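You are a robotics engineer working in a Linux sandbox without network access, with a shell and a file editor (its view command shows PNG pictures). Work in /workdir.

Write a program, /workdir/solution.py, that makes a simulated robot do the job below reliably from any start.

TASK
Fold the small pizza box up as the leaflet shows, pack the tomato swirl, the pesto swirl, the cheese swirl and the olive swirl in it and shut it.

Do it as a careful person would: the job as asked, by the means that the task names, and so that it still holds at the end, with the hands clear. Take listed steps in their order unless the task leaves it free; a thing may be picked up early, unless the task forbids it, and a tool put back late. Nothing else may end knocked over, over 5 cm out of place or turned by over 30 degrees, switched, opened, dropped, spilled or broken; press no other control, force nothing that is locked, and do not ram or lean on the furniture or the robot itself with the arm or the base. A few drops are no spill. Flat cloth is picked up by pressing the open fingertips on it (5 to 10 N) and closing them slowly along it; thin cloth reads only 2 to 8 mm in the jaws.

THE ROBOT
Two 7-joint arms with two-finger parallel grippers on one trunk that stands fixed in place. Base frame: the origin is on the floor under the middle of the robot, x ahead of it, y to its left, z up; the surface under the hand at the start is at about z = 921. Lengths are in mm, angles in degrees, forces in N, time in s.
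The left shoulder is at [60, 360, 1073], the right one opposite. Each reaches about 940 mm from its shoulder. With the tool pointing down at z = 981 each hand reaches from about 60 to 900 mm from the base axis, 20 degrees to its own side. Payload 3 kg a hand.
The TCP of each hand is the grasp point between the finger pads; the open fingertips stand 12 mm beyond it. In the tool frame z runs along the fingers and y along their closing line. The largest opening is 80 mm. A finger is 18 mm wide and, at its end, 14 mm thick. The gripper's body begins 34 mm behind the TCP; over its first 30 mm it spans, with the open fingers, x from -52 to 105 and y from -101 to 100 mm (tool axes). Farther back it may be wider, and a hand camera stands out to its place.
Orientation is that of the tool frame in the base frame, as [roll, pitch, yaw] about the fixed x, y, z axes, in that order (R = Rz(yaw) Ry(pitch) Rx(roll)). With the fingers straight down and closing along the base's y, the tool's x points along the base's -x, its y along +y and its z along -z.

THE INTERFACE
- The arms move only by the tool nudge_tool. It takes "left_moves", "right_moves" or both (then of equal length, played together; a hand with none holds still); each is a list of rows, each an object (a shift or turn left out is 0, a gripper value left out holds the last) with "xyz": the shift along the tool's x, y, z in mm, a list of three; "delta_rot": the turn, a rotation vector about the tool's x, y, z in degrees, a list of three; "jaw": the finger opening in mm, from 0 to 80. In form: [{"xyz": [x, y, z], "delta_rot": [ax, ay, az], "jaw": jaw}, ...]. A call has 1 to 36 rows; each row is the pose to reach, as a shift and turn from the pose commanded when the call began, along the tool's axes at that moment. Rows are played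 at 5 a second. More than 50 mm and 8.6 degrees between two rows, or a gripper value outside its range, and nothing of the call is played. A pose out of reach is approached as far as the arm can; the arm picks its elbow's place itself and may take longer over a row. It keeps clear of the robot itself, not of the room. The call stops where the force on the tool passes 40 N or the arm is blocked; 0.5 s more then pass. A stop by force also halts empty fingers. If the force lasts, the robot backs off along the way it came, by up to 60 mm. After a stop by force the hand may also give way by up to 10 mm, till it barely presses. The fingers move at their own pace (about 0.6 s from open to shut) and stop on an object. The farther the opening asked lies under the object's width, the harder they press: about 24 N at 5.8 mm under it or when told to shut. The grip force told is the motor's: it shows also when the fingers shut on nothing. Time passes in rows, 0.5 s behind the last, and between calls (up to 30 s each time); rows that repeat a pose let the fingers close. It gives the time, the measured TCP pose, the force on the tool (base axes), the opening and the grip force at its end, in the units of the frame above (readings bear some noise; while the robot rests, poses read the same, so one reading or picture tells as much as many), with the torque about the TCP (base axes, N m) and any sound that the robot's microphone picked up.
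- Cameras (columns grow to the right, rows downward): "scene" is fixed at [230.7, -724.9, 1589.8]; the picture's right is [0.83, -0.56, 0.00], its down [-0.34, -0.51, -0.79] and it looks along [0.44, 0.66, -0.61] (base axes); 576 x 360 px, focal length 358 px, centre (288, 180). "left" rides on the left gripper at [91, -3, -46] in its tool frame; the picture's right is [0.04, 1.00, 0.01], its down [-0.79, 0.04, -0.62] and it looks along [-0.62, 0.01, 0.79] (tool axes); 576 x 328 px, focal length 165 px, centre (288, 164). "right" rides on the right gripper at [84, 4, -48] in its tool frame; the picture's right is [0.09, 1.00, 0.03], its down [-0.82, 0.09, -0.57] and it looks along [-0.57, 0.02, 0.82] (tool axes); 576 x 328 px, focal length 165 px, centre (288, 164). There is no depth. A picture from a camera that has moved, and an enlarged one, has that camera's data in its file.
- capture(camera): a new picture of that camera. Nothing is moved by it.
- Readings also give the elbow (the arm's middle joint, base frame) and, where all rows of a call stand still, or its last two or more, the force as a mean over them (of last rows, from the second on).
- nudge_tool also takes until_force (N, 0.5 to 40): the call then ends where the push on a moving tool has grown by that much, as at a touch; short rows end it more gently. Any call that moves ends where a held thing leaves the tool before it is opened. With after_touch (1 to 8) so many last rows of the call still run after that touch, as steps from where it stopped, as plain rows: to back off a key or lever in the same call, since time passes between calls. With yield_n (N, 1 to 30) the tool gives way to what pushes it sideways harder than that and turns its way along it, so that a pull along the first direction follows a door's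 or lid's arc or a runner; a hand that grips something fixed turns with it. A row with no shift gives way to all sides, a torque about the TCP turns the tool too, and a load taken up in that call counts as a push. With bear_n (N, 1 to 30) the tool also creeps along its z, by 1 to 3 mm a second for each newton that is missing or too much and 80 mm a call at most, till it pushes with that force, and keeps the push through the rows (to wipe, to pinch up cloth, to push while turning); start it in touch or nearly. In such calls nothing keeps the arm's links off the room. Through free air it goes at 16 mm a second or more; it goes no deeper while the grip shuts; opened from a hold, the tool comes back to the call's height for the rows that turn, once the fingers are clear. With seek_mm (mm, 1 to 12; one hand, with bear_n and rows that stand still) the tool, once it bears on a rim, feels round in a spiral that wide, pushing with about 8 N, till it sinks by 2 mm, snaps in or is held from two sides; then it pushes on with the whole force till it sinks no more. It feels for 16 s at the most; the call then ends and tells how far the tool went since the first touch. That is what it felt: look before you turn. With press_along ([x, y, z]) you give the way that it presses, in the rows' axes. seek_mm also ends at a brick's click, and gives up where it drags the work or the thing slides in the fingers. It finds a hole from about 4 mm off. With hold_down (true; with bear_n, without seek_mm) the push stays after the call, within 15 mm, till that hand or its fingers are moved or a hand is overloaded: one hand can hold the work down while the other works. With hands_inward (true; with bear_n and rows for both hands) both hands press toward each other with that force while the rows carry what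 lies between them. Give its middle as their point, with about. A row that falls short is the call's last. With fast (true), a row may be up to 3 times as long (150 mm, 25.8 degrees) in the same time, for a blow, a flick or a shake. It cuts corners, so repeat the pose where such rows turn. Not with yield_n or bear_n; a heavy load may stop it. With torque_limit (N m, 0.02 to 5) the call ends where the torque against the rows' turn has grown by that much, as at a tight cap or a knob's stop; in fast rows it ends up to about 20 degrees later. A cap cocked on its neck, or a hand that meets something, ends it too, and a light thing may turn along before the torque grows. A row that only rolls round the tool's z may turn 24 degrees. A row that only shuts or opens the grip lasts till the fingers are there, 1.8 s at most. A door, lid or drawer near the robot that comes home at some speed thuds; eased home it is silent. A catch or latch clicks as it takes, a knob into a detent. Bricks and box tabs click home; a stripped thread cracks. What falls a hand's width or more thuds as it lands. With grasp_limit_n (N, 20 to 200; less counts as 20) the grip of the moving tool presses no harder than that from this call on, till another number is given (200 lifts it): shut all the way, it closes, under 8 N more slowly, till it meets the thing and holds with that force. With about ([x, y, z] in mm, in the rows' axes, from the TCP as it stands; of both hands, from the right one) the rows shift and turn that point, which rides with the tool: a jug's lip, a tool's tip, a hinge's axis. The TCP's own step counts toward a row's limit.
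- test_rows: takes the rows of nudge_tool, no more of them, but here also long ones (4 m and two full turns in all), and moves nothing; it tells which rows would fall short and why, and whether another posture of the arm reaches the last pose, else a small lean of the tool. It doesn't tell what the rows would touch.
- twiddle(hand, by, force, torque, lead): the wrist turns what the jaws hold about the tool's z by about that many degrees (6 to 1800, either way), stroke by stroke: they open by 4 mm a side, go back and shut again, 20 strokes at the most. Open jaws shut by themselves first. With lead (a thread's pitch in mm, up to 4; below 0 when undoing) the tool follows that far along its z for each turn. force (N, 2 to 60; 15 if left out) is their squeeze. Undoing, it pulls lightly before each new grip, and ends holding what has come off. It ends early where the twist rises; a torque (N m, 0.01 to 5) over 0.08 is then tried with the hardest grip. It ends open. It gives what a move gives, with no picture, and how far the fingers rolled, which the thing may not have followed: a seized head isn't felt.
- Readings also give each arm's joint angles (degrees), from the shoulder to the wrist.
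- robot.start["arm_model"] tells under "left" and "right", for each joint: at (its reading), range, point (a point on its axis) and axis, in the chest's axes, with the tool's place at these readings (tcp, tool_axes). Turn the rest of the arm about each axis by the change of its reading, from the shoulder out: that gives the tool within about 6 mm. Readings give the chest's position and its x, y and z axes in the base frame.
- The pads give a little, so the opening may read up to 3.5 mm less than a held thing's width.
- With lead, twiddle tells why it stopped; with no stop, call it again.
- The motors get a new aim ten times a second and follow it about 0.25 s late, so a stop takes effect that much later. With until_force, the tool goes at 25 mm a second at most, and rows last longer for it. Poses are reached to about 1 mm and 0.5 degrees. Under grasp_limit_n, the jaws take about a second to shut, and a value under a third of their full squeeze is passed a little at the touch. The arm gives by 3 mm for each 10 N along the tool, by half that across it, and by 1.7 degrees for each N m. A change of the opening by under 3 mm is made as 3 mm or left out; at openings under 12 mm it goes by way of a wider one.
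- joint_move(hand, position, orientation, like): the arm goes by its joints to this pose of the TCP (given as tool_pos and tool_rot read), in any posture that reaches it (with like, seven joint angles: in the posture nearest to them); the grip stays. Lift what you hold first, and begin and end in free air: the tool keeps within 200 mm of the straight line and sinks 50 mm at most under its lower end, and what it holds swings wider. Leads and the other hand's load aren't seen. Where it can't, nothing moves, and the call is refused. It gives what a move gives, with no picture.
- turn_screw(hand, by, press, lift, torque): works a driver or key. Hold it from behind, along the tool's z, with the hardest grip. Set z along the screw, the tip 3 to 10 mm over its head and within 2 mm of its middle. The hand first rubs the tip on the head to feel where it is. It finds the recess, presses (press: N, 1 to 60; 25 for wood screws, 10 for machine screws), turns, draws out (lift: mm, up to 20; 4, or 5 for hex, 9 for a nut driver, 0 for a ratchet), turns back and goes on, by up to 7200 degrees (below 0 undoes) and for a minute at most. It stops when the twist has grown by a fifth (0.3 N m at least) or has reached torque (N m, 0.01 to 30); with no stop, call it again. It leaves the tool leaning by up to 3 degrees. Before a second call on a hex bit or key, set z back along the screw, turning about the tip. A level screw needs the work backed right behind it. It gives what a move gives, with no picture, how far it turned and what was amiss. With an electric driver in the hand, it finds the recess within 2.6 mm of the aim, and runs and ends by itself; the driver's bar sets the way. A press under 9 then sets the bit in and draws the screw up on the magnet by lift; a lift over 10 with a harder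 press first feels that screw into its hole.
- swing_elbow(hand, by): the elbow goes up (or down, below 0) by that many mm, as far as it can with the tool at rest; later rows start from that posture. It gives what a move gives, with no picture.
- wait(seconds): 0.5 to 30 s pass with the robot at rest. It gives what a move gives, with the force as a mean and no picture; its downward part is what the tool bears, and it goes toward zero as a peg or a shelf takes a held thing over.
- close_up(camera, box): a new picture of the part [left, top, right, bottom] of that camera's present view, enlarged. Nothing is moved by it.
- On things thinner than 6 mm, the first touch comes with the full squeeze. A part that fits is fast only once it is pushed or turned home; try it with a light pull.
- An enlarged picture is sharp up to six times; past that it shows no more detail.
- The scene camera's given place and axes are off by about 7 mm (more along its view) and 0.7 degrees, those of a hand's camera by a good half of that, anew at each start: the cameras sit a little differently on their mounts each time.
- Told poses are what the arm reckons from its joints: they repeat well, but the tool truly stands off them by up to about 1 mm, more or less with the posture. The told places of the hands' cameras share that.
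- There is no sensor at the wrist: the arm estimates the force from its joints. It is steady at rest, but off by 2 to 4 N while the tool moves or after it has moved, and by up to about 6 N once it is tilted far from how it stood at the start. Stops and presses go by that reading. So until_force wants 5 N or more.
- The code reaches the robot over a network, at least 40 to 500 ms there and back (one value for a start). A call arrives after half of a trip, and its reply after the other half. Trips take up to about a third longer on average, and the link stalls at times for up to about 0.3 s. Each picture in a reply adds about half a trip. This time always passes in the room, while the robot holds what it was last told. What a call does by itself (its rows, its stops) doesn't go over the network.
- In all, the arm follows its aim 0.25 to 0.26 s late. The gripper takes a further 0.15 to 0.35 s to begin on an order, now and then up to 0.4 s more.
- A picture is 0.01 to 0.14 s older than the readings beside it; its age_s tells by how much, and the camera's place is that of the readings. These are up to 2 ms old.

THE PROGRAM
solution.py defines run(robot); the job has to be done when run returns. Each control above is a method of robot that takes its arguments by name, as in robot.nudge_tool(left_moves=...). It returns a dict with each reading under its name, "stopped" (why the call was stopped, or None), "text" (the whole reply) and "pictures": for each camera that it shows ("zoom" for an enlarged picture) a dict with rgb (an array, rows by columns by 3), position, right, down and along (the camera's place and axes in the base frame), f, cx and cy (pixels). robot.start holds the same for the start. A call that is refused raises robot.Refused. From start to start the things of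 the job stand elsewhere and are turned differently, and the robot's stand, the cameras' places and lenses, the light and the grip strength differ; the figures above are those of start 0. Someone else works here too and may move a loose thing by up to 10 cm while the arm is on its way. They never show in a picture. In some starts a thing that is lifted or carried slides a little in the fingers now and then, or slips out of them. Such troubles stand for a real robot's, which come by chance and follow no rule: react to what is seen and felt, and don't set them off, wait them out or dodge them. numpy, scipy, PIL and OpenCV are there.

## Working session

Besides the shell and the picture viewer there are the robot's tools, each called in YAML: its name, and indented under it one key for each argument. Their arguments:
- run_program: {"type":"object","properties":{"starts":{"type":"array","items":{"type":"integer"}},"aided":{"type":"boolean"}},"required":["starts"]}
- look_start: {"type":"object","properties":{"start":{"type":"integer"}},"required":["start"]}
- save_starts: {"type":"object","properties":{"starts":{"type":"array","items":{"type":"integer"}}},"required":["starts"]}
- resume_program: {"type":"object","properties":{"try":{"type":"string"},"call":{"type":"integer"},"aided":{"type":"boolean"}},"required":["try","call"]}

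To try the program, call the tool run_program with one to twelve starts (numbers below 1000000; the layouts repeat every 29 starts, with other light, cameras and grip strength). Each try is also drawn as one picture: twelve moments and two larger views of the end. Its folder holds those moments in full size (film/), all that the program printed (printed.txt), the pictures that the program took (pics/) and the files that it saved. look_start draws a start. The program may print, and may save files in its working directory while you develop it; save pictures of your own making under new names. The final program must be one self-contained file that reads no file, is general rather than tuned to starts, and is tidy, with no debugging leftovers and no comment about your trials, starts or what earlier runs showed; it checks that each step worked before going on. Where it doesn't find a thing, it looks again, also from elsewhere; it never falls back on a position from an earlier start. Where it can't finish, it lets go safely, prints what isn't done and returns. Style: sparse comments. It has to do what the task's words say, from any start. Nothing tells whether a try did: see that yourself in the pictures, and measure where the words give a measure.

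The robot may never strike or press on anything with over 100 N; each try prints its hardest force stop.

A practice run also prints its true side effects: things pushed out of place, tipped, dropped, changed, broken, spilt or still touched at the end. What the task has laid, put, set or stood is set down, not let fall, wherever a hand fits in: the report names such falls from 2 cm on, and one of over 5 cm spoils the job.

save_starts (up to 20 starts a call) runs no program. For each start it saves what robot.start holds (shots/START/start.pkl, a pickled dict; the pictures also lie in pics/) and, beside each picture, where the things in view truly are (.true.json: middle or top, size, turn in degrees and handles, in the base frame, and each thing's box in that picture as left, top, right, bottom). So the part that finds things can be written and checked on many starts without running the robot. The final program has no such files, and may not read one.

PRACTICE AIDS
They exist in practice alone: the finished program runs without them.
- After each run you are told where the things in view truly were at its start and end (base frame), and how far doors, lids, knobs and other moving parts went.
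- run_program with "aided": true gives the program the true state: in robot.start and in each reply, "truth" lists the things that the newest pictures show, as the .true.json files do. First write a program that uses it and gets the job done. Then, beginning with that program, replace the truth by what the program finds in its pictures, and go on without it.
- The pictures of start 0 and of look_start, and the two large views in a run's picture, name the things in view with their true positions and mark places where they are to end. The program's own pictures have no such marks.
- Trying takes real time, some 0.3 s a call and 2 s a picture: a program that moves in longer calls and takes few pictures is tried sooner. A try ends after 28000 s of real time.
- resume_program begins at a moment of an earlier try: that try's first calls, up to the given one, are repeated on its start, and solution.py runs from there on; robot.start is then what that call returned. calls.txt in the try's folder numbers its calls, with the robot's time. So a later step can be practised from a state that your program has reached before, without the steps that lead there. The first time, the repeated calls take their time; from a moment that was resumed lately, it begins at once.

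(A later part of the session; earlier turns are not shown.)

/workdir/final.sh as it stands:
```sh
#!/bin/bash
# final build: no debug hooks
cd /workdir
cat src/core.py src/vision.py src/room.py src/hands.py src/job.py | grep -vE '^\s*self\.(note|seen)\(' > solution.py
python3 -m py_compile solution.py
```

View /workdir/tmp/inside.png

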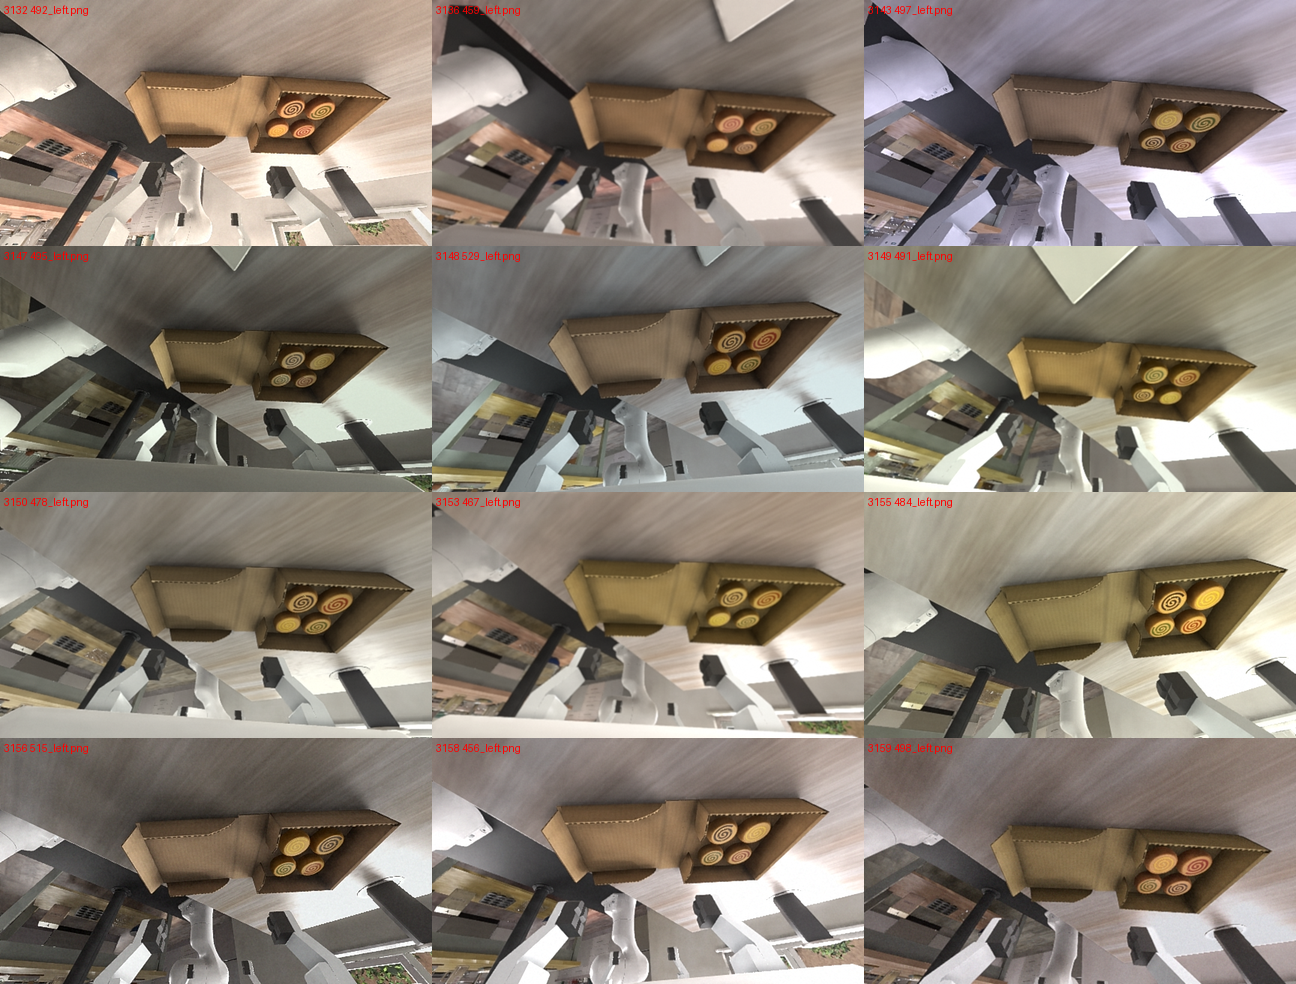

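View /workdir/tmp/slip3156.png

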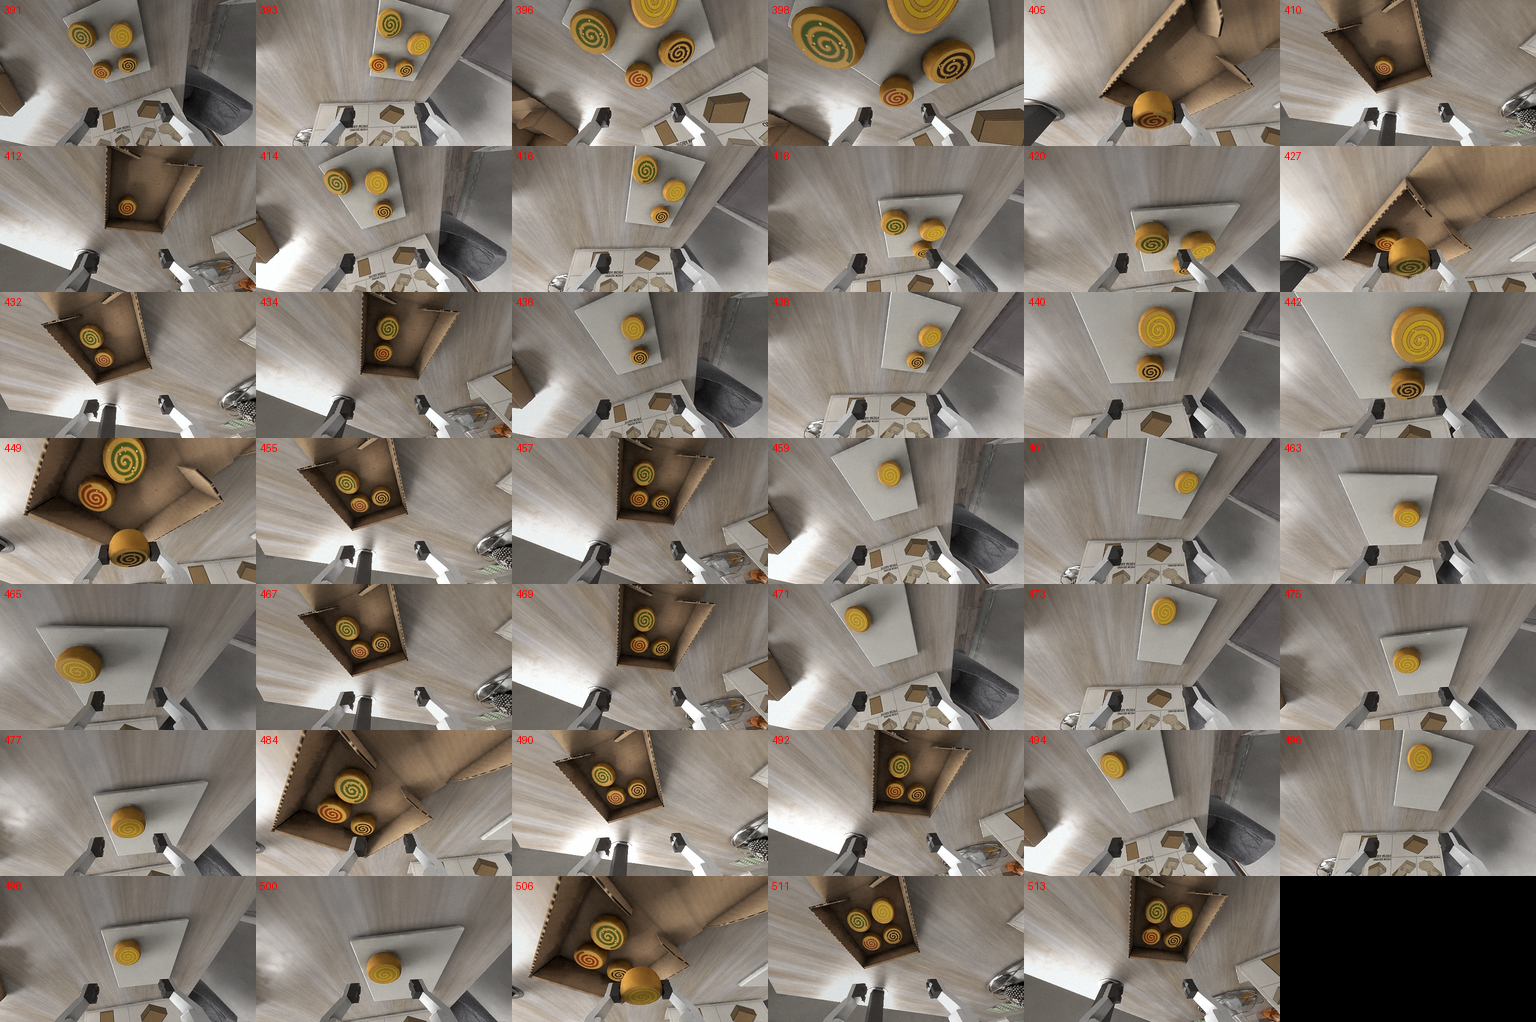

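```bash
cd /workdir && printf 'def run(robot):\n    for _ in range(40):\n        robot.wait(seconds=30)\n' > solution.py; python3 -c "
from PIL import Image
a,b=[Image.open('tmp/slip%s.png'%s) for s in (3132,3155)]
M=Image.new('RGB',(a.width,a.height+b.height+20)); M.paste(a,(0,0)); M.paste(b,(0,a.height+20)); M.resize((int(M.width*.8),int(M.height*.8))).save('tmp/slip2.png')"
```

```text
(no output)
```

resume_program:
  try: "114_start3143"
  call: 1

```text
start 3143: the program ran to its end; ended at 1225 s after 40 calls; force stops 0; side effects: bm plunger tipped; bm plunger on the floor; picture: runs/115_start3143/film.png
truly, at the start (base frame, mm): small pizza box middle [706.0, -202.0, 921.0], turned 121.0 degrees; tomato swirl middle [776.0, 222.0, 943.0], turned -111.0 degrees; small pizza box inside top [704.0, -203.0, 922.0], turned 121.0 degrees; pesto swirl middle [858.0, 227.0, 943.0], turned 54.0 degrees; cheese swirl middle [846.0, 321.0, 943.0], turned -61.0 degrees; olive swirl middle [720.0, 280.0, 943.0], turned 130.0 degrees; small pizza box back wall middle [606.0, -262.0, 921.0], turned to -0.0 degrees (shut 90.0, open 0.0); small serving board middle [798.0, 269.0, 926.0], turned -75.0 degrees; small pizza box left back ear middle [664.0, -358.0, 921.0], turned to 0.0 degrees (shut 90.0, open 0.0); small pizza box lid middle [510.0, -320.0, 921.0], turned to 0.0 degrees (shut 90.0, open 0.0); small pizza box right back ear middle [548.0, -166.0, 921.0], turned to 0.0 degrees (shut 90.0, open 0.0); small pizza box left lid wing middle [560.0, -409.0, 921.0], turned to 0.0 degrees (shut 90.0, open 0.0); small pizza box left side middle [764.0, -298.0, 921.0], turned to 0.0 degrees (shut 90.0, open 0.0); small pizza box right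 lid wing middle [454.0, -235.0, 921.0], turned to 0.0 degrees (shut 90.0, open 0.0); small pizza box right side middle [648.0, -106.0, 921.0], turned to 0.0 degrees (shut 90.0, open 0.0); small pizza box lid flap middle [418.0, -376.0, 921.0], turned to 0.0 degrees (shut 90.0, open 0.0)
truly, at the end (base frame, mm): small pizza box middle [706.0, -202.0, 921.0], turned 121.0 degrees; tomato swirl middle [776.0, 222.0, 943.0], turned -111.0 degrees; small pizza box inside top [704.0, -203.0, 922.0], turned 121.0 degrees; pesto swirl middle [858.0, 227.0, 943.0], turned 54.0 degrees; cheese swirl middle [846.0, 321.0, 943.0], turned -61.0 degrees; olive swirl middle [720.0, 280.0, 943.0], turned 130.0 degrees; small pizza box right lid wing middle [454.0, -235.0, 921.0], turned to 0.0 degrees (shut 90.0, open 0.0); small pizza box lid middle [510.0, -320.0, 921.0], turned to 0.0 degrees (shut 90.0, open 0.0); small pizza box right back ear middle [548.0, -166.0, 921.0], turned to 0.0 degrees (shut 90.0, open 0.0); small pizza box lid flap middle [418.0, -376.0, 921.0], turned to 0.0 degrees (shut 90.0, open 0.0); small pizza box back wall middle [606.0, -262.0, 921.0], turned to -0.0 degrees (shut 90.0, open 0.0); small pizza box left lid wing middle [560.0, -409.0, 921.0], turned to 0.0 degrees (shut 90.0, open 0.0); small pizza box right side middle [648.0, -106.0, 921.0], turned to 0.0 degrees (shut 90.0, open 0.0); small pizza box left back ear middle [664.0, -358.0, 921.0], turned to 0.0 degrees (shut 90.0, open 0.0)
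truly, parts that move: small pizza box back wall turns from 90 (shut) to 0 (open) degrees: -0 at the start, -0 to -0 on the way, -0 at the end; small pizza box left back ear turns from 90 (shut) to 0 (open) degrees: 0 at the start, 0 to 0 on the way, 0 at the end; small pizza box lid turns from 90 (shut) to 0 (open) degrees: 0 at the start, 0 to 0 on the way, 0 at the end; small pizza box right back ear turns from 90 (shut) to 0 (open) degrees: 0 at the start, 0 to 0 on the way, 0 at the end; small pizza box left lid wing turns from 90 (shut) to 0 (open) degrees: 0 at the start, 0 to 0 on the way, 0 at the end; small pizza box left side turns from 90 (shut) to 0 (open) degrees: 0 at the start, 0 to 0 on the way, 0 at the end; small pizza box right lid wing turns from 90 (shut) to 0 (open) degrees: 0 at the start, 0 to 0 on the way, 0 at the end; small pizza box right side turns from 90 (shut) to 0 (open) degrees: 0 at the start, 0 to 0 on the way, 0 at the end
```

resume_program:
  try: "114_start3147"
  call: 1

```text
start 3147: the program ran to its end; ended at 1224 s after 40 calls; force stops 0; side effects: bm yoke tipped; bm yoke on the floor; picture: runs/116_start3147/film.png
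truly, at the start (base frame, mm): small pizza box middle [652.0, -165.0, 923.0], turned 55.0 degrees; tomato swirl middle [617.0, 194.0, 946.0], turned 0.0 degrees; small pizza box inside top [651.0, -164.0, 925.0], turned 55.0 degrees; pesto swirl middle [671.0, 247.0, 946.0], turned -160.0 degrees; cheese swirl middle [572.0, 295.0, 946.0], turned 114.0 degrees; olive swirl middle [671.0, 350.0, 946.0], turned 131.0 degrees; small pizza box left side middle [587.0, -257.0, 923.0], turned to 0.0 degrees (shut 90.0, open 0.0); small pizza box back wall middle [556.0, -98.0, 923.0], turned to -0.0 degrees (shut 90.0, open 0.0); small pizza box left back ear middle [492.0, -190.0, 923.0], turned to 0.0 degrees (shut 90.0, open 0.0); small serving board middle [643.0, 271.0, 928.0], turned -166.0 degrees; small pizza box right side middle [717.0, -74.0, 923.0], turned to 0.0 degrees (shut 90.0, open 0.0); small pizza box front wall middle [748.0, -233.0, 923.0], turned to -0.0 degrees (shut 90.0, open 0.0); small pizza box right back ear middle [621.0, -7.0, 923.0], turned to 0.0 degrees (shut 90.0, open 0.0); small pizza box left front ear middle [683.0, -325.0, 923.0], turned to -0.0 degrees (shut 90.0, open 0.0); small pizza box wall top middle [771.0, -250.0, 923.0], turned to -0.0 degrees (shut 90.0, open 0.0); small pizza box lid middle [465.0, -33.0, 923.0], turned to 0.0 degrees (shut 90.0, open 0.0)
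truly, at the end (base frame, mm): small pizza box middle [652.0, -165.0, 923.0], turned 55.0 degrees; tomato swirl middle [617.0, 194.0, 946.0], turned 0.0 degrees; small pizza box inside top [651.0, -164.0, 925.0], turned 55.0 degrees; pesto swirl middle [671.0, 247.0, 946.0], turned -160.0 degrees; cheese swirl middle [572.0, 295.0, 946.0], turned 114.0 degrees; olive swirl middle [671.0, 350.0, 946.0], turned 131.0 degrees; small pizza box left back ear middle [492.0, -190.0, 923.0], turned to 0.0 degrees (shut 90.0, open 0.0); small pizza box left lid wing middle [403.0, -114.0, 923.0], turned to 0.0 degrees (shut 90.0, open 0.0); small pizza box left side middle [587.0, -257.0, 923.0], turned to 0.0 degrees (shut 90.0, open 0.0); small pizza box back wall middle [556.0, -98.0, 923.0], turned to -0.0 degrees (shut 90.0, open 0.0); small pizza box lid middle [465.0, -33.0, 923.0], turned to 0.0 degrees (shut 90.0, open 0.0); small pizza box right lid wing middle [521.0, 52.0, 923.0], turned to 0.0 degrees (shut 90.0, open 0.0); small pizza box lid flap middle [377.0, 29.0, 923.0], turned to 0.0 degrees (shut 90.0, open 0.0); small serving board middle [643.0, 271.0, 928.0], turned -166.0 degrees; small pizza box left front ear middle [683.0, -325.0, 923.0], turned to -0.0 degrees (shut 90.0, open 0.0); small pizza box right back ear middle [621.0, -7.0, 923.0], turned to 0.0 degrees (shut 90.0, open 0.0)
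truly, parts that move: small pizza box left side turns from 90 (shut) to 0 (open) degrees: 0 at the start, 0 to 0 on the way, 0 at the end; small pizza box back wall turns from 90 (shut) to 0 (open) degrees: -0 at the start, -0 to -0 on the way, -0 at the end; small pizza box left back ear turns from 90 (shut) to 0 (open) degrees: 0 at the start, 0 to 0 on the way, 0 at the end; small pizza box right side turns from 90 (shut) to 0 (open) degrees: 0 at the start, 0 to 0 on the way, 0 at the end; small pizza box front wall turns from 90 (shut) to 0 (open) degrees: -0 at the start, -0 to -0 on the way, -0 at the end; small pizza box right back ear turns from 90 (shut) to 0 (open) degrees: 0 at the start, 0 to 0 on the way, 0 at the end; small pizza box left front ear turns from 90 (shut) to 0 (open) degrees: -0 at the start, -0 to -0 on the way, -0 at the end; small pizza box wall top turns from 90 (shut) to 0 (open) degrees: -0 at the start, -0 to -0 on the way, -0 at the end
```

```bash
cd /workdir && ./final.sh && cmp solution.py tmp/final_110.py && cmp solution.py runs/114_start3159/solution.py && echo restored && tail -14 solution.py
```

```text
restored

def run(robot):
    job = Job(robot)
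    steps = [('laying out the blank', job.lay_out), ('the sides', job.fold_sides), ('the ears', job.fold_ears),
             ('the front wall', job.fold_front), ('the wings and flap', job.fold_lid),
             ('packing the swirls', job.pack), ('shutting the lid', job.shut)]
    for i, (_, step) in enumerate(steps):
        try:
            step()
        except Exception as trouble:
            job.get_clear()
            print('Stopped: %s. Not done: %s.' % (trouble, ', '.join(name for name, _ in steps[i:])))
            return
    print('The box is folded, packed and shut.')
```

View /workdir/tmp/slip2.png

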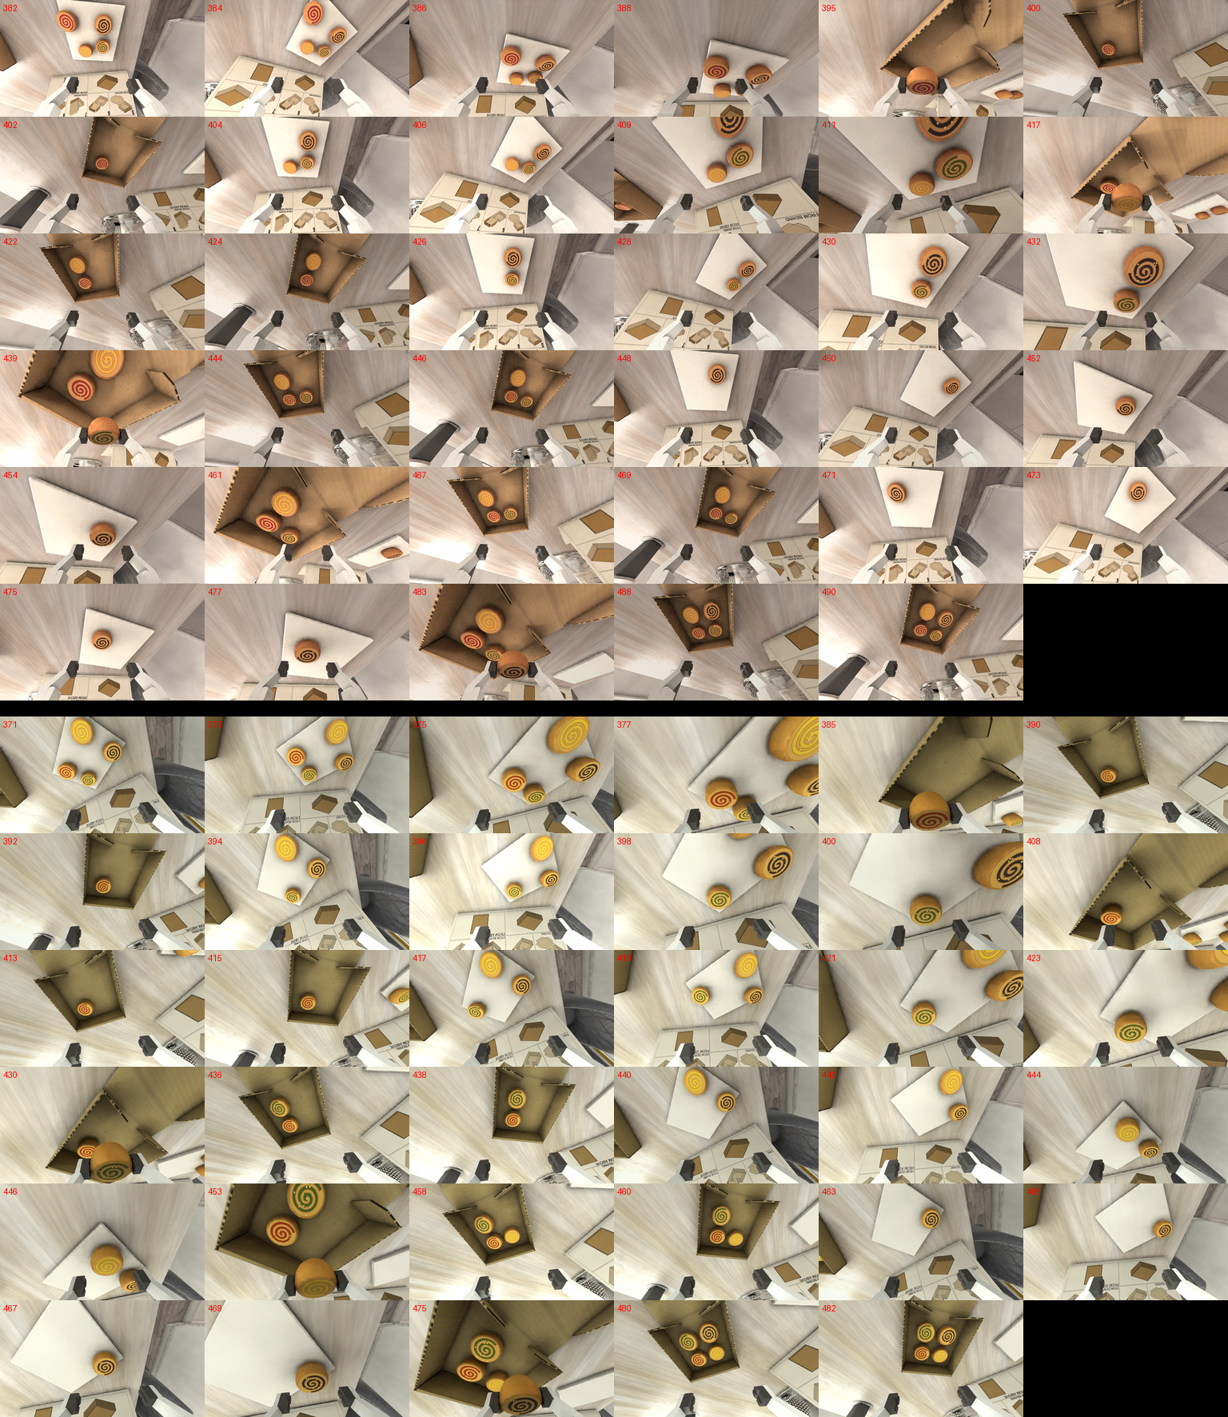

